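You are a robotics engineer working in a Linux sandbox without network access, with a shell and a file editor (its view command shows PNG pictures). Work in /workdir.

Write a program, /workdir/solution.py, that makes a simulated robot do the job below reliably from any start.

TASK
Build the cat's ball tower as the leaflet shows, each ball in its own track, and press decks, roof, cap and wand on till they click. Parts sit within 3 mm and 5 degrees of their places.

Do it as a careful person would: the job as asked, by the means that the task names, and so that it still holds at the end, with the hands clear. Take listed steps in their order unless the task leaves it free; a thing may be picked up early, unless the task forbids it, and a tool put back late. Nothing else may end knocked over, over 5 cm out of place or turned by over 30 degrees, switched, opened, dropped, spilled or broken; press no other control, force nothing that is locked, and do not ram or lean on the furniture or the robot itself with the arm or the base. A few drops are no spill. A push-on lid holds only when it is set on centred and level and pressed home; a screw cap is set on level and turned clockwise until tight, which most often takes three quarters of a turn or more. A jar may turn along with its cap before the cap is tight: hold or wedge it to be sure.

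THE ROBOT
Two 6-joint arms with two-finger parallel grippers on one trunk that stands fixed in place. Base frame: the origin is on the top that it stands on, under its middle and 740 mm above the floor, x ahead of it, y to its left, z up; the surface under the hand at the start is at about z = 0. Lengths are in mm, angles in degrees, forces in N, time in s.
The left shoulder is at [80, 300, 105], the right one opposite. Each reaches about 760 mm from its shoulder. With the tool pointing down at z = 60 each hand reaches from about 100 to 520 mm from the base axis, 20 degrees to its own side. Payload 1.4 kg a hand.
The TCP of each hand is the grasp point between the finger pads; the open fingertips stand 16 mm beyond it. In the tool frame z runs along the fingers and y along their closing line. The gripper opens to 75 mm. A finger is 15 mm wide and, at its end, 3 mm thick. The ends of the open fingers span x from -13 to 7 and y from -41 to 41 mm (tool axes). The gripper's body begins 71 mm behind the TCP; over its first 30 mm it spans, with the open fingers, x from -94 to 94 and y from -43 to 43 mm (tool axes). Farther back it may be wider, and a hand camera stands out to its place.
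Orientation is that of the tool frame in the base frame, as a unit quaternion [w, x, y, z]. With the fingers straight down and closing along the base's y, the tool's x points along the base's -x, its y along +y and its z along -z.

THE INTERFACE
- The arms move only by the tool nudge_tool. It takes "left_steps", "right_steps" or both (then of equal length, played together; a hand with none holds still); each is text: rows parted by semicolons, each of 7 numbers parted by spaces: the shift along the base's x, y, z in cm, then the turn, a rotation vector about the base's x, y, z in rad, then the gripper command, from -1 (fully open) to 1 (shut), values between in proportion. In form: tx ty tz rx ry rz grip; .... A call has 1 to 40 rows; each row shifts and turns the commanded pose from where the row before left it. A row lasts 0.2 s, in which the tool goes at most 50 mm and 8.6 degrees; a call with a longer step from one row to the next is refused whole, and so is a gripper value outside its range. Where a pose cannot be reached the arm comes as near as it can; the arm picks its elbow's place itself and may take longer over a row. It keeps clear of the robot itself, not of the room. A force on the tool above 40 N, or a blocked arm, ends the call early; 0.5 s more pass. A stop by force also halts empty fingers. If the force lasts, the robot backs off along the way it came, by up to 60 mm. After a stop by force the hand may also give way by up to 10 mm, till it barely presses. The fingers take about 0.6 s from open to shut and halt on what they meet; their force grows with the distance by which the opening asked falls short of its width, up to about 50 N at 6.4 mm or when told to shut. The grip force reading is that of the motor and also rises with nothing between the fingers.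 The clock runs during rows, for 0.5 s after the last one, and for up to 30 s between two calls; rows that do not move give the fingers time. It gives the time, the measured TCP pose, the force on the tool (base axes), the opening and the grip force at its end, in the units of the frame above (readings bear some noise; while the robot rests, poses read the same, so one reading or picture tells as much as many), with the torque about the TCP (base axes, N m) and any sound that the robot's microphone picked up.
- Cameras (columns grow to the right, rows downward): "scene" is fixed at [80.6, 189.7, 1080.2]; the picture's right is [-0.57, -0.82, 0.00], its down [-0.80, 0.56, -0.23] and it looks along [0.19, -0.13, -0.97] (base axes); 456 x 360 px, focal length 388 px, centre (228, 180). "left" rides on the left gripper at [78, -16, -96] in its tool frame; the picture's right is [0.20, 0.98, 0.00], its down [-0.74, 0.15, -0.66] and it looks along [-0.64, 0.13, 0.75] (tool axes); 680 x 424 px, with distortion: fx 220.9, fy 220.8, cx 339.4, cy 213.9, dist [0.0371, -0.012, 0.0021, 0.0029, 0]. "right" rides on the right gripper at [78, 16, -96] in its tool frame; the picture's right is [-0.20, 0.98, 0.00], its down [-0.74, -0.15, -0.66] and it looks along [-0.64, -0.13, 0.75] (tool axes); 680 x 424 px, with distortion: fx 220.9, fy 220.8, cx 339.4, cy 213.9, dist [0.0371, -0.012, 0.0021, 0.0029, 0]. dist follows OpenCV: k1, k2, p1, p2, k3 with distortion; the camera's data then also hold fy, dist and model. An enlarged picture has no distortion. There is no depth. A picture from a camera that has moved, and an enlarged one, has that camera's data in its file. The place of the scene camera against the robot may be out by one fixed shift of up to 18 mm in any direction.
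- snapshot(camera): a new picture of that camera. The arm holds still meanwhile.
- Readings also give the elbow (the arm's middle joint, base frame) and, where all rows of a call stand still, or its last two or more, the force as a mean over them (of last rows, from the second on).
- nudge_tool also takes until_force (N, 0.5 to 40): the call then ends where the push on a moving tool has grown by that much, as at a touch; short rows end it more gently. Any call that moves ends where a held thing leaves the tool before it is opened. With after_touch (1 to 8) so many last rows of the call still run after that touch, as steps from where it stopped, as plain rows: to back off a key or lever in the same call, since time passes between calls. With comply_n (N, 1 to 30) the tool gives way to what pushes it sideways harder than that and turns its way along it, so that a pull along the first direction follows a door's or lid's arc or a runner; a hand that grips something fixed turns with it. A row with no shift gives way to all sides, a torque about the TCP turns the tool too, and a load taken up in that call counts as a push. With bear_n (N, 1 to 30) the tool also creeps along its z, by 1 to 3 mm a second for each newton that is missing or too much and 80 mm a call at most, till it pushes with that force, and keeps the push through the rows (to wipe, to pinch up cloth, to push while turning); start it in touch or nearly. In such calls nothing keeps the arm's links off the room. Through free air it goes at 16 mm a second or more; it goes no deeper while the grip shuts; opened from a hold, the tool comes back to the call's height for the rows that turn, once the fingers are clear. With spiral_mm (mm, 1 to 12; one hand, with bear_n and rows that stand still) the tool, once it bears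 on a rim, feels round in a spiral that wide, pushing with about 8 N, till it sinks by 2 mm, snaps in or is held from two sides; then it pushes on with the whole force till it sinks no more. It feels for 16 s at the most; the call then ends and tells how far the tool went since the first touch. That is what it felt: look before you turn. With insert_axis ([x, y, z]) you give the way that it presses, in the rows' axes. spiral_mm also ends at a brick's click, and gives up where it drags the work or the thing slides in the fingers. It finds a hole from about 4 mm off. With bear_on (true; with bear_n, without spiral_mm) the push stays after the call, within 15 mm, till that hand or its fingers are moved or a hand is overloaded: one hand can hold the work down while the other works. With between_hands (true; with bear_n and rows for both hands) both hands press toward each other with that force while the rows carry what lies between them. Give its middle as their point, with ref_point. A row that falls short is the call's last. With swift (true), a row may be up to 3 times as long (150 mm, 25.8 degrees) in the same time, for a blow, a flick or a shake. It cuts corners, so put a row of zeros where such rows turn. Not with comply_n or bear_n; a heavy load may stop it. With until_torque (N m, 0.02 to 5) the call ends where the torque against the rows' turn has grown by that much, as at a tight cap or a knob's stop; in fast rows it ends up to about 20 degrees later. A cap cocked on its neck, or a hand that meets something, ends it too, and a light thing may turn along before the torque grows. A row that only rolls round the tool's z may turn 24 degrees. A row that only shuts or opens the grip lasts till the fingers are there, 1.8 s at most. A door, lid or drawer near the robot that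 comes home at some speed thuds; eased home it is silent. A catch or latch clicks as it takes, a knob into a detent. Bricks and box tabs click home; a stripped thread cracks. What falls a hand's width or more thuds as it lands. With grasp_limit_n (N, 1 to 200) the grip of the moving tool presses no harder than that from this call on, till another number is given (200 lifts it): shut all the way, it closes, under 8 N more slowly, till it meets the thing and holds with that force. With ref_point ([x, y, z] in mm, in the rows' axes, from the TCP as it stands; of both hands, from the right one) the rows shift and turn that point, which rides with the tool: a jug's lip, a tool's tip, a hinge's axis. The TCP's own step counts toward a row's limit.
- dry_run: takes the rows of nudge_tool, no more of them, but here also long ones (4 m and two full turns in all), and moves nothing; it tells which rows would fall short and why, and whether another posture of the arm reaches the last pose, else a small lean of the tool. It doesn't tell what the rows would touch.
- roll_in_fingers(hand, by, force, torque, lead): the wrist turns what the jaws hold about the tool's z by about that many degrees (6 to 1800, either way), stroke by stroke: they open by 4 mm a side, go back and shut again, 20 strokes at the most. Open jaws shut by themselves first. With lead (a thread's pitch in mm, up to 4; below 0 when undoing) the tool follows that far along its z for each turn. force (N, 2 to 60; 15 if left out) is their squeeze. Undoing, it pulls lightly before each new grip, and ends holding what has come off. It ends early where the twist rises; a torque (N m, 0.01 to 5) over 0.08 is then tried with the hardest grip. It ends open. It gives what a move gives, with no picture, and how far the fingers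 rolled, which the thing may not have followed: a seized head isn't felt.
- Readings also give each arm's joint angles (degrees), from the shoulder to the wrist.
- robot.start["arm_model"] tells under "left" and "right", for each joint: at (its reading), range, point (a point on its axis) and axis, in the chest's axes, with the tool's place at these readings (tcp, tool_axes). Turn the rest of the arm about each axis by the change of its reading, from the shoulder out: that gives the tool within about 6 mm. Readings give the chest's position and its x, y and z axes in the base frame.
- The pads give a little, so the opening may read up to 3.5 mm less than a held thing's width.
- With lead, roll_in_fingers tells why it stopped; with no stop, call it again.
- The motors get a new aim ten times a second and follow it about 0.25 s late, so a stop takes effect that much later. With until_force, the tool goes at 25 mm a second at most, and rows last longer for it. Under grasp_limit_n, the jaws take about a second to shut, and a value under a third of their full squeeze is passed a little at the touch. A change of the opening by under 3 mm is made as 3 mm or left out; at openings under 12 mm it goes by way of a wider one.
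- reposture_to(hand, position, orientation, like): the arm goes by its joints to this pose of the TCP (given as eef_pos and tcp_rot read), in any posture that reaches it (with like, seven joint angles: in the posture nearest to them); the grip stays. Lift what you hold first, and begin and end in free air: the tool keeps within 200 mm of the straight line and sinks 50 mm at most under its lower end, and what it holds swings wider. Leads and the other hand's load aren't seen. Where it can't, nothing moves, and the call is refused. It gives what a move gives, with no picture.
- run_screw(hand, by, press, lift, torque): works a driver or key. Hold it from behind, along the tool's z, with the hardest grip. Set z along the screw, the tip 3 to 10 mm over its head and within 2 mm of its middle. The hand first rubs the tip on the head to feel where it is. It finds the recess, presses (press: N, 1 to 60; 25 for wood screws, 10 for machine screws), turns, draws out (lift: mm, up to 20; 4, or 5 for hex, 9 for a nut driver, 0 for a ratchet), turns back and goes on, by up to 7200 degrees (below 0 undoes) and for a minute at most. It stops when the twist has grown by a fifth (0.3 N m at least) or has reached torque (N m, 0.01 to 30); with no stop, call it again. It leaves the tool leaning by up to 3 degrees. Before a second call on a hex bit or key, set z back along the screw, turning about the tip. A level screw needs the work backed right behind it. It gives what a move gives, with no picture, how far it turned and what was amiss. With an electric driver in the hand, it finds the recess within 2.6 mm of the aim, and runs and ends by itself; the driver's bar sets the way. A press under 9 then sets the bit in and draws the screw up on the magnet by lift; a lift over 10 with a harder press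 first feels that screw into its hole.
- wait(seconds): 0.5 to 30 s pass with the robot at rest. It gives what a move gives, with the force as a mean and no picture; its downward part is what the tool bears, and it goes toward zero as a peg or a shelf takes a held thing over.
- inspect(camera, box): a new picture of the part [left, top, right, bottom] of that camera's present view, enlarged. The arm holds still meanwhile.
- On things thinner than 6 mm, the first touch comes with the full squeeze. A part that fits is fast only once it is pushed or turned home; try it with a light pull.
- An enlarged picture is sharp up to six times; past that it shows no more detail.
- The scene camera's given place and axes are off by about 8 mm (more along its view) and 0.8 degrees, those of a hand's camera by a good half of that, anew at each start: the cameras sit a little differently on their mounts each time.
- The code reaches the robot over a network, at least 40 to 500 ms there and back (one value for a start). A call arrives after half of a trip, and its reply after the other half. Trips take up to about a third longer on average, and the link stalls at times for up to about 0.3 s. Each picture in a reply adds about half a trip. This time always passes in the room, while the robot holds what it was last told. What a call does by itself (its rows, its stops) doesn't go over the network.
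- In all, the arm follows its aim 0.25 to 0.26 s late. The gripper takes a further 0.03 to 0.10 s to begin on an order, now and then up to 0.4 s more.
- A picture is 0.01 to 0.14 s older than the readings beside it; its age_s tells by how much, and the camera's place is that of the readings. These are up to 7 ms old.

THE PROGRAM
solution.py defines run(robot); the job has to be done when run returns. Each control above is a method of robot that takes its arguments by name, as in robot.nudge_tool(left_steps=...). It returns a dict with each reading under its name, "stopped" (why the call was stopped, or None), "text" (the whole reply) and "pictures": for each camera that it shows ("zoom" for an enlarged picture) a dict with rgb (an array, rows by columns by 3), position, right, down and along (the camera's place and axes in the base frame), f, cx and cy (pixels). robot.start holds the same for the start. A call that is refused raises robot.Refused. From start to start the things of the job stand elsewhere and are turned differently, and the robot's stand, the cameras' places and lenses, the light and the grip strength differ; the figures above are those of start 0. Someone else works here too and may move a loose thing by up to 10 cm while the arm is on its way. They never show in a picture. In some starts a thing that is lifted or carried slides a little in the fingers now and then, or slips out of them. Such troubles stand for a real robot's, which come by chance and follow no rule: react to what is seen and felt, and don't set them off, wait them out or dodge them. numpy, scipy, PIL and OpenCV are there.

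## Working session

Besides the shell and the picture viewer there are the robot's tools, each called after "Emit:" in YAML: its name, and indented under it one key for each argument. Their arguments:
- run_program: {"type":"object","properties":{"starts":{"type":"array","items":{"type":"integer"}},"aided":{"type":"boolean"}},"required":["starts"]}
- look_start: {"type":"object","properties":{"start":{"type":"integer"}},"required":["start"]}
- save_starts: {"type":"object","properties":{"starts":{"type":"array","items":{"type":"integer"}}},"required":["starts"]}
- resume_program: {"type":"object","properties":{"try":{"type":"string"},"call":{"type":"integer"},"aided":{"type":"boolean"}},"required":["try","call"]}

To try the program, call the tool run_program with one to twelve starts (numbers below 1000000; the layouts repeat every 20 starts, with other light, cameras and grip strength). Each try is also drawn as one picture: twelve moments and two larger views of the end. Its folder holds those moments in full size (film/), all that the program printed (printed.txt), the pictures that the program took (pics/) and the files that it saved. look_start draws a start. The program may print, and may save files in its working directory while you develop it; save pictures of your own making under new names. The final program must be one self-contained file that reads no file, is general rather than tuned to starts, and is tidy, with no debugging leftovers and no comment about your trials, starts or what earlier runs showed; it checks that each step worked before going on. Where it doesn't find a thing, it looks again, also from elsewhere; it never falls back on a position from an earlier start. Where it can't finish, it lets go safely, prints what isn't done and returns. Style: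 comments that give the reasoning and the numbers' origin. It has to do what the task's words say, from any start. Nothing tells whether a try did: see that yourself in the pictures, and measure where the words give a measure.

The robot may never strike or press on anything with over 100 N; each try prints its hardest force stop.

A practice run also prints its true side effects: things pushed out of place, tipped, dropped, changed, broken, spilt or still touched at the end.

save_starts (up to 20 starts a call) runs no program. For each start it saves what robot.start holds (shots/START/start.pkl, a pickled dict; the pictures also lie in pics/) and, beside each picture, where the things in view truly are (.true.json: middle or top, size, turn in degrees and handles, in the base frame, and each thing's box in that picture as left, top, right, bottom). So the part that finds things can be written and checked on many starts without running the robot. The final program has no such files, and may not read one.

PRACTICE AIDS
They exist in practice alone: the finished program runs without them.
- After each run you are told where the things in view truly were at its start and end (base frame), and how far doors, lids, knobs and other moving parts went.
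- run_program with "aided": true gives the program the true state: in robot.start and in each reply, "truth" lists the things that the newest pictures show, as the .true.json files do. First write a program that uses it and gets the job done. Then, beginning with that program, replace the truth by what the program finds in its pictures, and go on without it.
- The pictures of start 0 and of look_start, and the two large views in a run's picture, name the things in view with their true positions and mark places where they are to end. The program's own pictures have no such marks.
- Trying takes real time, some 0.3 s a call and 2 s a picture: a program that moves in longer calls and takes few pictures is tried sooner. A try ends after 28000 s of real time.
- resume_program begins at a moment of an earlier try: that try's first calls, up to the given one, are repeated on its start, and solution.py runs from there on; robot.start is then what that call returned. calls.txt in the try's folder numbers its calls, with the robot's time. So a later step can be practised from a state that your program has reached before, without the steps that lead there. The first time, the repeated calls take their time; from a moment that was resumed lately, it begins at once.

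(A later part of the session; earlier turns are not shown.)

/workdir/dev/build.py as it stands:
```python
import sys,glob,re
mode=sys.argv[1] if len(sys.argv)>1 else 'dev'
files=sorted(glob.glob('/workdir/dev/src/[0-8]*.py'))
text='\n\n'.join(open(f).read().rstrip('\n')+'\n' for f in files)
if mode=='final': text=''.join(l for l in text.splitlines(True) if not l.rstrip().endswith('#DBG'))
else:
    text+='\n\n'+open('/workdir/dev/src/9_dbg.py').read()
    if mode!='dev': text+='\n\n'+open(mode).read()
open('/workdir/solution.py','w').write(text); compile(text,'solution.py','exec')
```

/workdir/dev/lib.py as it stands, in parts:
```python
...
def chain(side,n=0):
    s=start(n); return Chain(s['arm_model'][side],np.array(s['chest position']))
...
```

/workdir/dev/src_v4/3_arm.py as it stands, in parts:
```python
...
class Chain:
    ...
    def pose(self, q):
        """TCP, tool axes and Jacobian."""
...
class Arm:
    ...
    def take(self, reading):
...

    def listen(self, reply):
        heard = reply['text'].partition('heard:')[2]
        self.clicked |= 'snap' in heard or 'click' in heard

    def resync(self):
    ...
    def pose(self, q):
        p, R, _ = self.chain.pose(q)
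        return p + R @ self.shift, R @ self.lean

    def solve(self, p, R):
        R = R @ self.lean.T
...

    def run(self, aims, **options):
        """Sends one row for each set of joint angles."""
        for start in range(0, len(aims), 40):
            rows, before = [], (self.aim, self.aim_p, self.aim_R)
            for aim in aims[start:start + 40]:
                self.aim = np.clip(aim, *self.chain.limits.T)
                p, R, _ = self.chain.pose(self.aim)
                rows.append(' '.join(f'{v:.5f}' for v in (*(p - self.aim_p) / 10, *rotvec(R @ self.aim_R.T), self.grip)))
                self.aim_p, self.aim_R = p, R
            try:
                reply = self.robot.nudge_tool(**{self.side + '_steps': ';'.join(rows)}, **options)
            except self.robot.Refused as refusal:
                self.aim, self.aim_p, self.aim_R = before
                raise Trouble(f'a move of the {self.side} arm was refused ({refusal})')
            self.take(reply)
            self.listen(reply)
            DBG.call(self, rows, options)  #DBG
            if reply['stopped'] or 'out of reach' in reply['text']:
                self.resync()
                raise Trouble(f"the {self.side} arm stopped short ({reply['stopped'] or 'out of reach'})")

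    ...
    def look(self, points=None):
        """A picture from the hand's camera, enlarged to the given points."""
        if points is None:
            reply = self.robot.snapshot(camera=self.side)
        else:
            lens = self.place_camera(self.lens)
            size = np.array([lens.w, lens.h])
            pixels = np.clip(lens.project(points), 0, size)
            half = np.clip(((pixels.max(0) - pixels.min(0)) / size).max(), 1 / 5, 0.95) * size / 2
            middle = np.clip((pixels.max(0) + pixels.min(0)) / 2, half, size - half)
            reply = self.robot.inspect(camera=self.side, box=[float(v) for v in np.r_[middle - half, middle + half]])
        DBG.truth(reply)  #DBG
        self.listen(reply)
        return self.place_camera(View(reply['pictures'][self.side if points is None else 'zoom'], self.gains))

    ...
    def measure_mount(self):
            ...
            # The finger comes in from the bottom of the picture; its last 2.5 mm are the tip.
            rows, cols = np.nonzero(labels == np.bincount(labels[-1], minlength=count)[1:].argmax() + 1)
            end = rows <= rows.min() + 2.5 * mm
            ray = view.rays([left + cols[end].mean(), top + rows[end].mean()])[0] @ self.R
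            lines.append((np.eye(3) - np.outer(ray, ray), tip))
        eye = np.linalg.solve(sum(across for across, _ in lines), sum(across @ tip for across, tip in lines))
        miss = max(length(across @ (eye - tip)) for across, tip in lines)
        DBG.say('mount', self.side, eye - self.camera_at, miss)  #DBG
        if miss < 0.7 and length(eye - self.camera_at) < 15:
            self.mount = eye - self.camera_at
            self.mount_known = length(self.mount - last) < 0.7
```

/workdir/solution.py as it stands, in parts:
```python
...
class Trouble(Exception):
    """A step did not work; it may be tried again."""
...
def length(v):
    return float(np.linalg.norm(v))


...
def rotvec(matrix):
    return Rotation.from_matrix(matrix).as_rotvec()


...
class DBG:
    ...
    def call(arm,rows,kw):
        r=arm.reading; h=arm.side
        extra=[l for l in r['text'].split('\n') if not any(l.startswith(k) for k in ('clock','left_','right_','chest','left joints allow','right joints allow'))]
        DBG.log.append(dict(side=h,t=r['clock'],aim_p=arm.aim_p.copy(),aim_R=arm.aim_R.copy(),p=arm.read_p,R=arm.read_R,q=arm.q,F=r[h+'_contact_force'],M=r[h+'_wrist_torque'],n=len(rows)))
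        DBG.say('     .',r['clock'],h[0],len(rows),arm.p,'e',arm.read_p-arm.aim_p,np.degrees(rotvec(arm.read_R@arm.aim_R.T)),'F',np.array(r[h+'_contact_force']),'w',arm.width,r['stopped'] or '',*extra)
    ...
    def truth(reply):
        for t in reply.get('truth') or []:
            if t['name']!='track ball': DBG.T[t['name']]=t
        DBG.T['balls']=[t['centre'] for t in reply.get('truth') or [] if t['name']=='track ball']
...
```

```bash
cd /workdir && grep -n "===== cap" runs/023_start43/log.txt; awk '/===== cap/{c++} c==1' runs/023_start43/log.txt | head -40 | cut -c1-220; grep -h "^mount" runs/0{18,19,20,21,22,23}_start*/log.txt | awk '{print $0}' | python3 -c "
import sys,re,numpy as np
L=[]
for l in sys.stdin:
    m=re.match(r'mount (\w+) \[(.*)\] (\S+)',l); v=np.array(m.group(2).split(),float); L.append((np.linalg.norm(v),float(m.group(3)),v))
for n,mi,v in sorted(L,key=lambda x:-x[0])[:40]: print(round(n,1),mi,v)
print(len(L), sum(mi>=.7 for n,mi,v in L))
"
```

```text
267:===== cap right 31
290:===== cap right 31
===== cap right 31
     . 455.6 l 9 [235.4  48.6 318.8] e [ 0.2  0.6 -0.3] [ 0.1  0.3 -0.1] F [ 1.4 -2.1  3.8] w 75.0 
tower left [ 1.9 -3.8  5.5] 0.09 0.95 TRUE [325.0, -99.0] 0.0 tilt 0 [v104]
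     . 461.8 r 22 [ 303.7 -299.1  116.7] e [-2.6  1.6 -0.3] [ 0.3  0.4 -0.2] F [-1.   0.4 -1. ] w 75.0 
see right cap [ 321.3 -297.5    4.5] [17.   2.4  0.5] 0.9 0.89 TRUE [306.0, -292.0] 4.0 tilt 0 [v105]
grasp cap tilt 31 azimuth 70.0 room 14.29 102
     . 468.9 r 27 [ 319.2 -303.1   90.7] e [-3.  -0.7 -5. ] [-0.2  1.5 -0.3] F [-0.1 -0.4 -1.8] w 75.0 
see right cap [ 307.6 -272.7    7.3] [-13.7  24.8   3.3] 5.18 0.88 TRUE [306.0, -292.0] 4.0 tilt 0 [v106]
     . 472.6 r 12 [ 307.1 -276.3   67.3] e [-1.6  1.1 -1.5] [0.4 0.2 0.1] F [-0.3 -0.7  0.2] w 75.0 
see right cap [ 309.  -275.2    1.4] [ 1.4 -2.5 -2.6] 4.81 0.92 TRUE [306.0, -292.0] 4.0 tilt 0 [v107]
     . 476.1 r 11 [ 308.2 -278.6   67. ] e [-1.3  1.5 -1.4] [0.4 0.3 0. ] F [ 0.1 -1.3  1.1] w 75.0 
see right cap [ 309.4 -275.2    4.5] [0.4 0.  0.5] 4.82 0.94 TRUE [306.0, -292.0] 4.0 tilt 0 [v108]
     . 478.8 r 2 [ 308.2 -278.6   66.6] e [-1.3  1.5 -1.4] [0.4 0.3 0. ] F [ 0.  -1.1 -0.2] w 57.0 
     . 481.7 r 11 [ 308.7 -278.9   29.4] e [-1.   1.6 -0.9] [0.3 0.2 0. ] F [ 0.5 -0.5  0.4] w 57.0 
     . 483.3 r 2 [ 309.1 -278.1   29.7] e [-0.6  2.4 -0.6] [0.5 0.  0. ] F [ 0.6  0.3 -0.5] w 0.0 
TROUBLE the fingers missed the cap
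     . 484.7 r 2 [ 309.1 -278.2   29.7] e [-0.6  2.3 -0.6] [0.5 0.  0. ] F [1.  0.4 0. ] w 20.0 
     . 487.5 r 10 [ 309.  -277.9   74.7] e [-1.   1.8 -1.1] [0.3 0.  0.1] F [-0.2 -0.1 -0.3] w 20.0 
     . 489.1 r 2 [ 309.  -277.7   74.8] e [-1.  2. -1.] [0.3 0.  0.2] F [-1.6 -0.3  0.4] w 75.0 
     . 494.9 l 25 [274.  261.5 163.4] e [ 1.2 -1.2 -1.1] [-0.1  0.3  0.1] F [ 1.  -0.9  0.5] w 75.0 
     . 502.2 r 30 [ 273.6 -262.9  167.1] e [1.3 1.  0.9] [0.4 0.1 0.6] F [ 0.9 -0.4  1.6] w 75.0 
mount right [ 11.1   2.6 -10.1] 0.03
scan right cap [ 317.9 -308.8    4. ] 0.92 -> [ 317.9 -308.8    3.2] 0.46 0.88 TRUE [302.0, -304.0] 4.0 tilt 0 [v112]
23.3 1.05 [-19.9   1.3  12. ]
18.3 3.13 [-15.8   2.7   8.8]
17.9 1.54 [-13.7  -7.8   8.5]
15.9 2.27 [-14.2   6.1   3.8]
15.9 2.27 [-14.2   6.1   3.8]
15.3 4.09 [-13.1   5.9   5.3]
15.3 0.04 [ 11.1   2.6 -10.2]
15.3 0.04 [ 11.1   2.6 -10.2]
15.2 0.03 [ 11.1   2.6 -10.1]
15.2 0.03 [ 11.1   2.6 -10.1]
15.2 0.03 [ 11.1   2.6 -10.1]
15.2 0.03 [ 11.1   2.6 -10.1]
15.2 0.02 [ 11.1   2.6 -10. ]
15.1 0.03 [ 11.    2.6 -10. ]
14.8 1.76 [-12.9  -3.9   6.2]
14.4 3.94 [-13.    1.4   6.1]
13.6 0.04 [  5.7   3.8 -11.8]
13.6 0.04 [  5.8   3.8 -11.7]
13.4 4.13 [ -7.8 -10.    4.4]
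13.4 4.13 [ -7.8 -10.    4.4]
12.7 0.19 [  4.9  -4.  -11. ]
12.7 0.19 [  4.9  -4.  -11. ]
12.7 0.19 [  4.9  -4.  -11. ]
12.7 0.19 [  4.9  -4.  -11. ]
12.7 0.16 [ 7.2 -3.6 -9.8]
12.5 0.16 [ 7.1 -3.5 -9.7]
12.3 0.71 [-7.5 -3.5  9.1]
11.8 0.38 [ 5.6 -8.  -6.7]
11.8 0.38 [ 5.6 -8.  -6.7]
11.8 0.38 [ 5.5 -8.  -6.7]
11.8 0.38 [ 5.5 -8.  -6.7]
11.8 0.38 [ 5.5 -8.  -6.7]
11.8 0.38 [ 5.5 -8.  -6.7]
11.5 5.68 [-9.5  5.6  3.2]
11.4 0.02 [ 5.4  1.6 -9.9]
11.4 0.02 [ 5.4  1.6 -9.9]
11.2 3.37 [-5.9  6.7 -6.8]
10.9 5.38 [ -0.7  -0.6 -10.9]
10.4 0.07 [-9.6  3.4 -2.3]
10.4 0.16 [-9.6  3.3 -2.1]
236 19
```

```bash
cd /workdir && for d in runs/0{1,2}*_start*; do if [ -f $d/printed.txt ]; then t=$(grep -h "Trouble\|Not done" $d/printed.txt | cut -c1-90 | tr '\n' '|'); [ -n "$t" ] && echo "$d: $t"; fi; done | cut -c1-330; ls runs | wc -l
```

```text
runs/012_start1:     raise Trouble(f'the fingers missed the {part.name}')|<run_path>.Trouble: the fingers missed the wand|
runs/014_start1:     raise Trouble(f'the {part.name} is not in its place')|<run_path>.Trouble: the wand is not in its place|
runs/015_start1:     raise Trouble(f"the {self.side} arm stopped short ({reply['stopped'] or 'out of reach'|<run_path>.Trouble: the right arm stopped short (stopped in row 7 (right hand): the arm wa|
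runs/017_start2:     raise Trouble(f'the {part.name} is not in its place')|<run_path>.Trouble: the wand is not in its place|
runs/017_start8:     raise Trouble(f'the {part.name} is not in its place')|<run_path>.Trouble: the wand is not in its place|
runs/018_start15:     raise Trouble(f'the {part.name} is not in its place')|<run_path>.Trouble: the catnip pot is not in its place|
runs/018_start4:     raise Trouble(f'the {part.name} is not in its place')|<run_path>.Trouble: the wand is not in its place|
runs/018_start5:     raise Trouble(f'no clear way for the {arm.side} hand')|<run_path>.Trouble: no clear way for the right hand|    raise Trouble(f'the {self.side} arm does not reach that far')|<run_path>.Trouble: the right arm does not reach that far|
runs/018_start9:     raise Trouble(f'the {part.name} is not in its place')|<run_path>.Trouble: the catnip pot is not in its place|
runs/019_start9: Trouble with the catnip pot: the catnip pot is not where it was.|
runs/020_start20: Trouble with the wand: the right arm does not reach that far.|
runs/020_start23: Trouble with the catnip pot: the catnip pot is not where it was.|
runs/020_start34: Trouble with the wand: the wand caught on the rim.|
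runs/020_start36: Trouble with the wand: the right arm does not reach that far.|
runs/021_start0: Trouble with the red ball: the tower is not where it was.|Trouble with the wide deck: the wide deck cannot be made out over the tower.|Trouble with the wide deck: the tower is nowhere to be seen.|Trouble with the catnip pot: the tower is not where it was.|Trouble with the wand: the wand cannot be made out over t
runs/021_start1: Trouble with the catnip pot: the catnip pot slipped out.|Trouble with the cap: the cap slipped out.|
runs/021_start10: Trouble with the red ball: the red ball slipped out.|Trouble with the wide deck: the wide deck slipped out.|Trouble with the yellow ball: the yellow ball slipped out.|Trouble with the cap: the cap slipped out.|
runs/021_start2: Trouble with the red ball: the red ball slipped out.|Trouble with the wide deck: the wide deck slipped out.|Trouble with the blue ball: the blue ball slipped out.|Trouble with the narrow deck: the narrow deck slipped out.|Trouble with the yellow ball: the yellow ball slipped out.|Trouble with the roof: the roof 
runs/021_start3: Trouble with the wide deck: the wide deck is not home.|Trouble with the wide deck: the tower is nowhere to be seen.|Trouble with the wide deck: the tower is nowhere to be seen.|Trouble with the wide deck: the tower is nowhere to be seen.|Trouble with the wide deck: the tower is nowhere to be seen.|Trouble with t
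runs/021_start6: Trouble with the narrow deck: the right arm stopped short (stopped in row 10 (right hand):|Trouble with the narrow deck: injected.|Trouble with the narrow deck: injected.|Trouble with the narrow deck: injected.|Trouble with the narrow deck: injected.|Trouble with the narrow deck: injected.|Not done: narrow deck,
runs/021_start7: Trouble with the red ball: the red ball slipped out.|Trouble with the wide deck: the wide deck slipped out.|Trouble with the wide deck: the tower is nowhere to be seen.|Trouble with the wide deck: the tower is nowhere to be seen.|Trouble with the wide deck: the tower is nowhere to be seen.|Trouble with the wide 
runs/021_start8: Trouble with the wide deck: the wide deck is not home.|Trouble with the wide deck: the tower is nowhere to be seen.|Trouble with the wide deck: the tower is nowhere to be seen.|Trouble with the wide deck: the tower is nowhere to be seen.|Trouble with the wide deck: the tower is nowhere to be seen.|Trouble with t
runs/022_start0: Trouble with the red ball: the tower is not where it was.|Trouble with the wide deck: the wide deck cannot be made out over the tower.|Trouble with the catnip pot: the tower is not where it was.|Trouble with the wand: the wand cannot be made out over the tower.|
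runs/022_start3: Trouble with the wide deck: the wide deck is not home.|Trouble with the narrow deck: the narrow deck is not home.|Trouble with the roof: the roof is not home.|Trouble with the cap: the cap is not home.|Trouble with the wand: the wand is not home.|
runs/022_start7: Trouble with the red ball: the red ball slipped out.|Trouble with the wide deck: the wide deck slipped out.|Trouble with the wide deck: the tower is nowhere to be seen.|Trouble with the wide deck: the tower is nowhere to be seen.|Trouble with the wide deck: the tower is nowhere to be seen.|Trouble with the wide 
runs/022_start8: Trouble with the wide deck: the wide deck is not home.|Trouble with the narrow deck: the right arm stopped short (stopped in row 8 (right hand): |Trouble with the narrow deck: the narrow deck is not home.|Trouble with the roof: the roof is not home.|Trouble with the cap: the cap is not home.|Trouble with the wan
runs/023_start40: Trouble with the wand: the wand caught on the rim.|
runs/023_start43: Trouble with the catnip pot: the catnip pot is not where it was.|Trouble with the cap: the fingers missed the cap.|
runs/023_start44: Trouble with the wand: the wand caught on the rim.|
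runs/023_start49: Trouble with the roof: the roof is not where it was.|
runs/023_start51: Trouble with the roof: the roof is not where it was.|
76
```

```bash
cd /workdir && grep -l -i "slip\|left the tool\|held thing" runs/0{0,1,2}*_start*/log.txt 2>/dev/null | grep -v "runs/02[12]" | while read f; do echo "$f: $(grep -i 'slip\|left the tool\|held thing' $f | head -2 | cut -c1-260)"; done
```

```text
runs/017_start14/log.txt:      . 308.9 r 10 [ 295.9 -455.3   85.6] e [-0.4  0.3 -0.8] [ 0.3 -0.  -0.4] F [ 0.1 -0.2 -1.9] w 0.0 stopped in row 10 (right hand): the held thing left the tool; the commanded pose is now the measured one stopped in row 10 (right hand): the held thing left t
TROUBLE the right arm stopped short (stopped in row 10 (right hand): the held thing left the tool; the commanded pose is now the measured one)
runs/018_start12/log.txt:      . 194.2 r 10 [ 441.9 -263.4   81.6] e [-0.7  0.7 -4.6] [ 0.1  0.8 -0.3] F [ 2.4  0.5 -0.9] w 22.1 stopped in row 10 (right hand): the held thing left the tool; the commanded pose is now the measured one stopped in row 10 (right hand): the held thing left 
TROUBLE the right arm stopped short (stopped in row 10 (right hand): the held thing left the tool; the commanded pose is now the measured one)
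```

```bash
cd /workdir && for s in 020_start34 023_start40 023_start44; do echo "== $s"; awk '/===== wand/{c++} c==1' runs/$s/log.txt | grep -v "^see\|^grasp" | tail -32 | cut -c1-200; done
```

```text
== 020_start34
     . 525.2 r 11 [ 369.5 -150.2  317.7] e [-0.4 -0.7 -2.8] [-0.   0.5 -0.2] F [1.1 0.3 1.9] w 25.9 
   sight right wand [-2.8 -1.8 13.3] [-0.1  0.3] 0.97 0.94 surprise [ 0.1  0.1 -0.2] TRUE [378.0, -152.0] 224.0 tilt 1 TRUE [380.0, -150.0] 0.0 tilt 0 [v119]
   sight left wand [-1.8 -4.6 13.2] [-0.4  0.3] 0.81 0.91 surprise [ 1.2 -3.  -0.2] TRUE [378.0, -152.0] 224.0 tilt 1 TRUE [380.0, -150.0] 0.0 tilt 0 [v120]
   fused [-3.6 -2.1 14.5]
gauge wand gap 3.05 miss 2.14 slant 0.48
     . 529.4 r 12 [ 369.5 -149.3  316.2] e [-0.2  0.  -5.7] [-0.4  1.1  0. ] F [ 1.4 -0.5  1.7] w 25.9 
   sight right wand [-3.  -1.4 11.2] [-0.5  1. ] 0.98 0.95 surprise [ 0.1 -0.2 -0.3] TRUE [378.0, -151.0] 222.0 tilt 1 TRUE [380.0, -150.0] 0.0 tilt 0 [v121]
   sight left wand [-2.9 -3.  11.3] [0.4 1.3] 0.82 0.91 surprise [ 0.2 -1.6  0.2] TRUE [378.0, -151.0] 222.0 tilt 1 TRUE [380.0, -150.0] 0.0 tilt 0 [v122]
   fused [-3.8 -1.8 11.9]
gauge wand gap 0.44 miss 3.85 slant 0.84
     . 533.6 r 12 [ 369.5 -150.3  323.9] e [ 0.2 -0.8 -1.4] [-0.1  0.4 -0.1] F [-2.6 -1.7 -3.7] w 25.9 
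   sight right wand [-0.9 -1.  19.6] [ 0.3 -1.2] 0.96 0.94 surprise [0.1 0.  0.5] TRUE [378.0, -151.0] 230.0 tilt 0 TRUE [380.0, -150.0] 0.0 tilt 0 [v123]
   sight left wand [-0.1 -3.8 19.6] [-0.2 -1. ] 0.82 0.92 surprise [ 0.8 -2.8  0.1] TRUE [378.0, -151.0] 230.0 tilt 0 TRUE [380.0, -150.0] 0.0 tilt 0 [v124]
   fused [-1.9 -1.4 20.9]
gauge wand gap 9.38 miss 4.31 slant 0.76
     . 538.1 r 12 [ 369.  -148.8  320.3] e [-0.4  0.6 -1.6] [ 0.1  0.5 -0.2] F [-1.8 -1.4 -3.9] w 25.9 
   sight right wand [-2.5  0.3 16.2] [ 0.5 -0.4] 0.97 0.9 surprise [-0.2 -0.  -0. ] TRUE [378.0, -150.0] 226.0 tilt 0 TRUE [380.0, -150.0] 0.0 tilt 0 [v125]
   sight left wand [-1.3 -2.4 16.2] [-0.9 -1.1] 0.8 0.92 surprise [ 1.3 -2.8  0. ] TRUE [378.0, -150.0] 226.0 tilt 0 TRUE [380.0, -150.0] 0.0 tilt 0 [v126]
   fused [-3.1  0.  17.6]
gauge wand gap 6.05 miss 1.96 slant 0.4
     . 542.5 r 12 [ 369.  -150.2  319.6] e [-0.5 -0.1 -1.5] [-0.1  0.4  0.1] F [-2.  -2.4 -5. ] w 25.9 
   sight right wand [-2.8 -1.9 16. ] [-0.1 -0.1] 0.98 0.95 surprise [-0.  -0.2 -0. ] TRUE [377.0, -152.0] 226.0 tilt 0 TRUE [380.0, -150.0] 0.0 tilt 0 [v127]
   sight left wand [-1.4 -4.5 16. ] [-1.2 -0.8] 0.83 0.9 surprise [ 1.3 -2.6  0.1] TRUE [377.0, -151.0] 226.0 tilt 0 TRUE [380.0, -150.0] 0.0 tilt 0 [v128]
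   fused [-3.2 -2.1 17.3]
gauge wand gap 5.8 miss 0.55 slant 0.2
     . 545.4 r 5 [ 372.4 -148.2  314.4] e [-5.7 -2.3  8. ] [ 0.6 -1.2  0. ] F [-1.1 -0.4  2.2] w 25.9 
     . 547.7 r 8 [ 368.7 -150.6  314.7] e [-4.4 -2.4 10.9] [ 0.8 -1.7 -0.1] F [-1.7 -0.3  2.2] w 25.9 
   sight right wand [-0.7 -0.8 11.2] [ 0.7 -1.8] 0.95 0.96 surprise [-0.6 -0.3  0. ] TRUE [378.0, -151.0] 221.0 tilt 1 TRUE [380.0, -150.0] 0.0 tilt 0 [v129]
   sight left wand [ 0.7 -3.4 10.4] [ 1.5 -1.2] 0.81 0.91 surprise [ 1.8 -2.9 -1. ] TRUE [378.0, -151.0] 221.0 tilt 1 TRUE [380.0, -150.0] 0.0 tilt 0 [v130]
   fused [-1.2 -1.  11.8]
TROUBLE the wand caught on the rim
     . 551.2 r 8 [ 370.5 -149.4  345.9] e [ 1.4  1.3 -0.3] [ 0.2 -0.1  0.1] F [ 0.2 -1.1 -1.2] w 25.9 
== 023_start40
     . 543.1 r 31 [ 474.8 -402.5  157.9] e [-1.4  2.5 -6.3] [0.1 0.9 0.2] F [-0.3 -0.4 -1.5] w 74.6 
     . 546.4 r 8 [ 492.8 -430.6  165.7] e [-2.4  3.5 -0.5] [-0.   0.5  0.3] F [-1.5  1.2 -0.3] w 74.6 
     . 549.9 r 11 [ 489.1 -431.6  139.6] e [-1.4  1.6  0.5] [ 0.4 -0.1 -0.4] F [-0.5  0.9  0.3] w 74.6 
     . 551.9 r 2 [ 489.  -431.8  139.9] e [-1.5  1.4  0.6] [ 0.4 -0.1 -0.4] F [-0.7  0.1  0.7] w 50.7 
     . 554.9 r 11 [ 492.4 -430.8  101.4] e [-0.3  1.6  1.6] [ 0.2 -0.2  0. ] F [-0.6  0.1  0.7] w 50.7 
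     . 556.3 r 2 [ 492.5 -430.6  101.5] e [-0.2  1.8  1.7] [ 0.2 -0.2  0. ] F [-1.1  0.5  1. ] w 25.7 
     . 559.1 r 10 [ 492.2 -430.6  137.5] e [-0.6  1.5 -8. ] [ 0.5  0.8 -0.1] F [ 1.1  0.1 -1.3] w 25.7 
load wand [-0.9 -0.1  0.2] [ 0.4 -1.  -0.4] pad [-0.2  0.9  3.1] 0.93 TRUE [502.0, -430.0] 40.0 tilt 1 [v114]
     . 568.7 r 40 [ 420.4 -106.6  343.4] e [ 6.7  2.8 -7.3] [ 0.1  0.6 -0.8] F [2.2 0.8 1. ] w 25.7 
     . 571.9 r 12 [356.6 -39.6 353.2] e [-1.3  0.9  2.1] [ 0.8  0.1 -0.3] F [-2.9 -3.3 -5.3] w 25.7 
load wand [0.1 0.4 0. ] [-0.2  0.4  0.2] pad [-0.7  0.8  3.6] 0.95 TRUE [365.0, -36.0] 256.0 tilt 2 [v115]
   sight left wand [ 3.8  5.1 46.2] [ 1.1 -2.5] 0.84 0.9 surprise [ 0.8  0.2 -1.9] TRUE [365.0, -36.0] 256.0 tilt 2 TRUE [365.0, -41.0] 0.0 tilt 0 [v116]
gauge wand gap 34.72 miss 20.9 slant 2.76
     . 576.7 r 12 [353.3 -44.9 325.8] e [-0.7  1.5 -5.8] [-0.5  0.9 -0.1] F [-0.6 -2.2 -4. ] w 25.7 
   sight right wand [-6.  -1.  18.1] [0.4 2.1] 0.95 0.95 surprise [-0.2 -0.  -0.1] TRUE [360.0, -43.0] 228.0 tilt 2 TRUE [365.0, -41.0] 0.0 tilt 0 [v117]
   sight left wand [-5.1 -3.4 18.4] [-1.1  0.7] 0.81 0.89 surprise [ 1.1 -2.5  0.2] TRUE [360.0, -42.0] 228.0 tilt 2 TRUE [365.0, -41.0] 0.0 tilt 0 [v118]
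   fused [-6.8 -1.6 19.5]
gauge wand gap 8.02 miss 4.62 slant 2.16
     . 581.8 r 12 [355.7 -44.2 324.9] e [-0.6  0.5 -1.8] [-0.   0.5 -0.4] F [-0.9 -1.1 -2.2] w 25.7 
   sight right wand [-0.2  0.1 16.9] [ 0.5 -0.4] 0.96 0.93 surprise [0.1 0.2 0. ] TRUE [363.0, -42.0] 228.0 tilt 0 TRUE [365.0, -41.0] 0.0 tilt 0 [v119]
   sight left wand [ 0.4 -2.9 17.3] [-1.  -1.2] 0.83 0.9 surprise [ 0.7 -3.2  0.2] TRUE [363.0, -42.0] 228.0 tilt 0 TRUE [365.0, -41.0] 0.0 tilt 0 [v120]
   fused [-1.4 -0.9 18.5]
gauge wand gap 6.97 miss 0.78 slant 0.23
     . 585.5 r 5 [359.1 -40.9 317.8] e [-4.4 -2.5  7.6] [ 0.9 -0.6 -0.3] F [-0.6  0.   2.1] w 25.7 
     . 587.9 r 8 [357.3 -42.3 318.6] e [-1.1  0.9  9.7] [ 1.3 -1.  -0.2] F [1.3 0.3 6. ] w 25.7 
   sight right wand [ 2.4  2.6 11.2] [ 2.8 -2.6] 0.94 0.92 surprise [-0.   0.2  0.1] TRUE [366.0, -39.0] 221.0 tilt 2 TRUE [365.0, -41.0] 0.0 tilt 0 [v121]
   sight left wand [ 3.1  1.1 10.7] [ 1.7 -1.8] 0.83 0.89 surprise [ 1.2 -0.9 -0.4] TRUE [366.0, -39.0] 221.0 tilt 2 TRUE [365.0, -41.0] 0.0 tilt 0 [v122]
   fused [ 2.   2.3 11.5]
TROUBLE the wand caught on the rim
     . 592.5 r 9 [358.7 -41.4 351.6] e [0.7 1.6 0.7] [ 0.4  0.1 -0.3] F [1.2 0.1 2.5] w 25.7 
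     . 601.5 r 40 [ 489.  -432.1  234.3] e [ -2.2   0.1 -11.7] [ 0.3  2.8 -0. ] F [ 4.8 -1.9  2.6] w 25.7 
     . 604.3 r 10 [ 491.6 -432.5  154.7] e [-1.8  0.3  5.7] [-0.5 -0.6  0. ] F [-0.5  0.2  1.2] w 25.5 
== 023_start44
   sight left wand [-0.7 -1.6 14.5] [0.1 0.6] 0.85 0.9 surprise [-1.1 -1.1  0.6] TRUE [367.0, 41.0] 225.0 tilt 0 TRUE [367.0, 42.0] 0.0 tilt 0 [v132]
   fused [-0.5 -1.7 14.4]
gauge wand gap 2.9 miss 1.05 slant 0.4
     . 559.7 r 12 [352.6  40.5 322.4] e [-1.1 -2.8 -1.2] [-0.   0.5 -0.1] F [-3.2 -2.8 -5.9] w 26.4 
   sight right wand [-1.7 -0.1 14.4] [0. 0.] 0.96 0.99 surprise [-0.  -0.1  0. ] TRUE [365.0, 42.0] 225.0 tilt 0 TRUE [367.0, 42.0] 0.0 tilt 0 [v133]
   sight left wand [-3.4 -0.2 16. ] [0.3 0.4] 0.83 0.89 surprise [-1.9 -0.1  1.6] TRUE [365.0, 42.0] 226.0 tilt 0 TRUE [367.0, 42.0] 0.0 tilt 0 [v134]
   fused [-2.4 -0.9 15.4]
gauge wand gap 3.91 miss 1.65 slant 0.04
     . 564.1 r 12 [353.3  41.4 323.3] e [-1.5 -1.6 -1.2] [-0.1  0.5 -0.1] F [-2.6 -3.1 -4.6] w 26.4 
   sight right wand [-0.8  0.9 15.5] [ 0.  -0.2] 0.98 0.94 surprise [0.2 0.1 0. ] TRUE [365.0, 43.0] 226.0 tilt 0 TRUE [367.0, 42.0] 0.0 tilt 0 [v135]
   sight left wand [-5.2  2.5 16.9] [0.3 0.7] 0.82 0.9 surprise [-4.5  1.6  1.5] TRUE [365.0, 43.0] 226.0 tilt 0 TRUE [367.0, 42.0] 0.0 tilt 0 [v136]
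   fused [-1.7 -0.2 14.9]
gauge wand gap 3.37 miss 1.24 slant 0.17
     . 568.4 r 12 [353.9  39.  327.4] e [-1.5 -3.2  1.5] [ 0.3  0.3 -0. ] F [-3.7 -4.3 -5.7] w 26.4 
   sight right wand [ 0.4 -0.1 20.7] [ 0.7 -0.7] 0.95 0.96 surprise [0.1 0.  0. ] TRUE [366.0, 41.0] 232.0 tilt 0 TRUE [367.0, 42.0] 0.0 tilt 0 [v137]
   sight left wand [-0.3 -1.8 22.7] [-1.2 -2.5] 0.81 0.91 surprise [-0.6 -1.6  1.9] TRUE [366.0, 41.0] 232.0 tilt 0 TRUE [367.0, 42.0] 0.0 tilt 0 [v138]
   fused [-0.7 -1.4 22.9]
gauge wand gap 11.36 miss 2.23 slant 0.6
     . 572.8 r 12 [355.3  41.  321.6] e [-0.4 -1.7  1.2] [0.2 0.2 0.1] F [ 0.9 -0.1  0.5] w 26.4 
   sight right wand [ 1.4  0.5 13.3] [ 0.3 -0.2] 0.98 0.94 surprise [-0.1 -0.1 -0.1] TRUE [368.0, 42.0] 224.0 tilt 0 TRUE [367.0, 42.0] 0.0 tilt 0 [v139]
   sight left wand [ 0.6 -1.3 13.9] [-0.5 -0. ] 0.86 0.9 surprise [-0.8 -1.7  0.7] TRUE [367.0, 42.0] 224.0 tilt 0 TRUE [367.0, 42.0] 0.0 tilt 0 [v140]
   fused [ 0.2 -0.9 14.2]
gauge wand gap 2.67 miss 0.74 slant 0.35
     . 575.8 r 5 [358.   44.  318.6] e [-2.  -3.8 11.4] [ 1.3 -0.7  0.1] F [-2.7 -5.1 -4.3] w 26.4 
     . 578.0 r 8 [356.2  42.9 318.3] e [ 0.3 -1.2 12.2] [ 1.8 -1.2 -0.2] F [ 0.  -0.7  1.8] w 26.4 
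   sight right wand [ 4.5  4.1 10.9] [0.7 0. ] 0.97 0.94 surprise [-0.6 -0.6  0. ] TRUE [370.0, 45.0] 221.0 tilt 2 TRUE [367.0, 42.0] 0.0 tilt 0 [v141]
   sight left wand [ 4.3  3.6 11.6] [ 1.3 -2.1] 0.83 0.9 surprise [-0.1 -0.5  0.5] TRUE [370.0, 45.0] 221.0 tilt 2 TRUE [367.0, 42.0] 0.0 tilt 0 [v142]
   fused [ 4.2  3.7 11.7]
TROUBLE the wand caught on the rim
     . 581.7 r 9 [358.5  43.9 349.1] e [ 1.5 -1.2  1.8] [0.4 0.1 0. ] F [1.2 1.9 3.5] w 26.3 
     . 590.4 r 40 [ 525.6 -299.3  219.2] e [ -2.6   2.6 -14.5] [0.  3.1 0.7] F [4.6 0.4 2.7] w 26.3 
     . 593.2 r 11 [ 527.  -301.6  143.9] e [-2.8  0.3  1. ] [0.2 0.3 0.3] F [-1.4  0.2 -1.5] w 26.3 
```

```bash
cd /workdir && cp -r dev/src dev/src_v4b && python3 - <<'EOF'
import re
def sub(f,a,b,n=1):
    s=open(f).read(); assert s.count(a)==n,(f,a,s.count(a)); open(f,'w').write(s.replace(a,b))
f='dev/src/3_arm.py'
sub(f,'''    def listen(self, reply):
        heard = reply['text'].partition('heard:')[2]
        self.clicked |= 'snap' in heard or 'click' in heard
''','''    def call(self, control, **arguments):
        """Works one of the robot's controls and listens for a click."""
        try:
            reply = control(**arguments)
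        except self.robot.Refused as refusal:
            raise Trouble(f'a call for the {self.side} arm was refused ({refusal})') from refusal
        heard = reply['text'].partition('heard:')[2]
        self.clicked |= 'snap' in heard or 'click' in heard
        return reply
''')
sub(f,'''    def run(self, aims, **options):
        """Sends one row for each set of joint angles."""
        for start in range(0, len(aims), 40):
            rows, before = [], (self.aim, self.aim_p, self.aim_R)
            for aim in aims[start:start + 40]:
                self.aim = np.clip(aim, *self.chain.limits.T)
                p, R, _ = self.chain.pose(self.aim)
                rows.append(' '.join(f'{v:.5f}' for v in (*(p - self.aim_p) / 10, *rotvec(R @ self.aim_R.T), self.grip)))
                self.aim_p, self.aim_R = p, R
            try:
                reply = self.robot.nudge_tool(**{self.side + '_steps': ';'.join(rows)}, **options)
            except self.robot.Refused as refusal:
                self.aim, self.aim_p, self.aim_R = before
                raise Trouble(f'a move of the {self.side} arm was refused ({refusal})')
            self.take(reply)
            self.listen(reply)
            DBG.call(self, rows, options)  #DBG
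''','''    def steps(self, aims):
        """The rows that lead from the present aim through these joint angles, as the robot's argument."""
        poses = [(self.aim_p, self.aim_R)] + [self.chain.pose(aim)[:2] for aim in aims]
        rows = [(*(p - p0) / 10, *rotvec(R @ R0.T), self.grip) for (p0, R0), (p, R) in zip(poses, poses[1:])]
        return {self.side + '_steps': ';'.join(' '.join(f'{v:.5f}' for v in row) for row in rows)}

    def run(self, aims, **options):
        """Sends one row for each set of joint angles, 40 to a call."""
        for start in range(0, len(aims), 40):
            batch = np.clip(aims[start:start + 40], *self.chain.limits.T)
            reply = self.call(self.robot.nudge_tool, **self.steps(batch), **options)
            self.aim = batch[-1]
            self.aim_p, self.aim_R, _ = self.chain.pose(self.aim)
            self.take(reply)
            DBG.call(self, batch, options)  #DBG
''')
sub(f,'''        p, R, _ = self.chain.pose(q)
        row = ' '.join(f'{v:.4f}' for v in (*(p - self.aim_p) / 10, *rotvec(R @ self.aim_R.T), self.grip))
        return 'fall short' not in self.robot.dry_run(**{self.side + '_steps': row})['text']
''','''        return 'fall short' not in self.call(self.robot.dry_run, **self.steps([q]))['text']
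''')
sub(f,"reply = self.robot.snapshot(camera=self.side)","reply = self.call(self.robot.snapshot, camera=self.side)")
sub(f,'''            reply = self.robot.inspect(camera=self.side, box=[float(v) for v in np.r_[middle - half, middle + half]])
        DBG.truth(reply)  #DBG
        self.listen(reply)
''','''            box = np.r_[middle - half, middle + half].tolist()
            reply = self.call(self.robot.inspect, camera=self.side, box=box)
        DBG.truth(reply)  #DBG
''')
sub(f,'''        if miss < 0.7 and length(eye - self.camera_at) < 15:
''','''        # The two lines of sight have to meet. The camera is off by about 5 mm, and more along its view.
        if miss < 0.7 and length(eye - self.camera_at) < 25:
''')
EOF
python3 dev/build.py final && awk 'length>118{print FILENAME": "FNR": "length": "$0}' solution.py
```

```text
solution.py: 173: 131:             [(0, 0), (64.2, 0), (65, 0.8), (65, 4), (25.8, 16), (25.8, 39), (25, 40), (21.5, 40), (20.5, 39), (20.5, 17), (0, 17)],
solution.py: 365: 120:     colours = np.mean([view.sample((pixels + k * side)[:, None] + s[:, None] * normal[:, None]) for k in (-2, 0, 2)], 0)
solution.py: 411: 124:             move = np.linalg.solve(k * J.T @ (weight[:, None] * J) + prior, k * J.T @ (match * offset).sum(1) - prior @ off)
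solution.py: 456: 131:     fits = [Fit(view.eye + (points[i, j] - view.eye) / scales[scores[:, i, j].argmax()], guess.axis, best[i, j]) for i, j in peaks]
solution.py: 737: 125:         first, last = (np.array([self.distance(p), self.bearing(p), p[2]]) for p, _, _ in map(self.chain.pose, (start, end)))
solution.py: 1147: 122:         self.travel(arm, arm.base + min(arm.distance(place), 430) * heading(azimuth) + z * UP, stance(azimuth, part.tilt))
solution.py: 1230: 123:             middle = view.on_plane(view.project(fit.p), tower.p[2] + part.seat + (tower.p - fit.p)[:2] @ tower.axis[:2])[0]
solution.py: 1275: 119:         return Fit(ours.p + gain @ (theirs.p - ours.p), unit(ours.axis + gain @ (theirs.axis - ours.axis)), ours.share)
```

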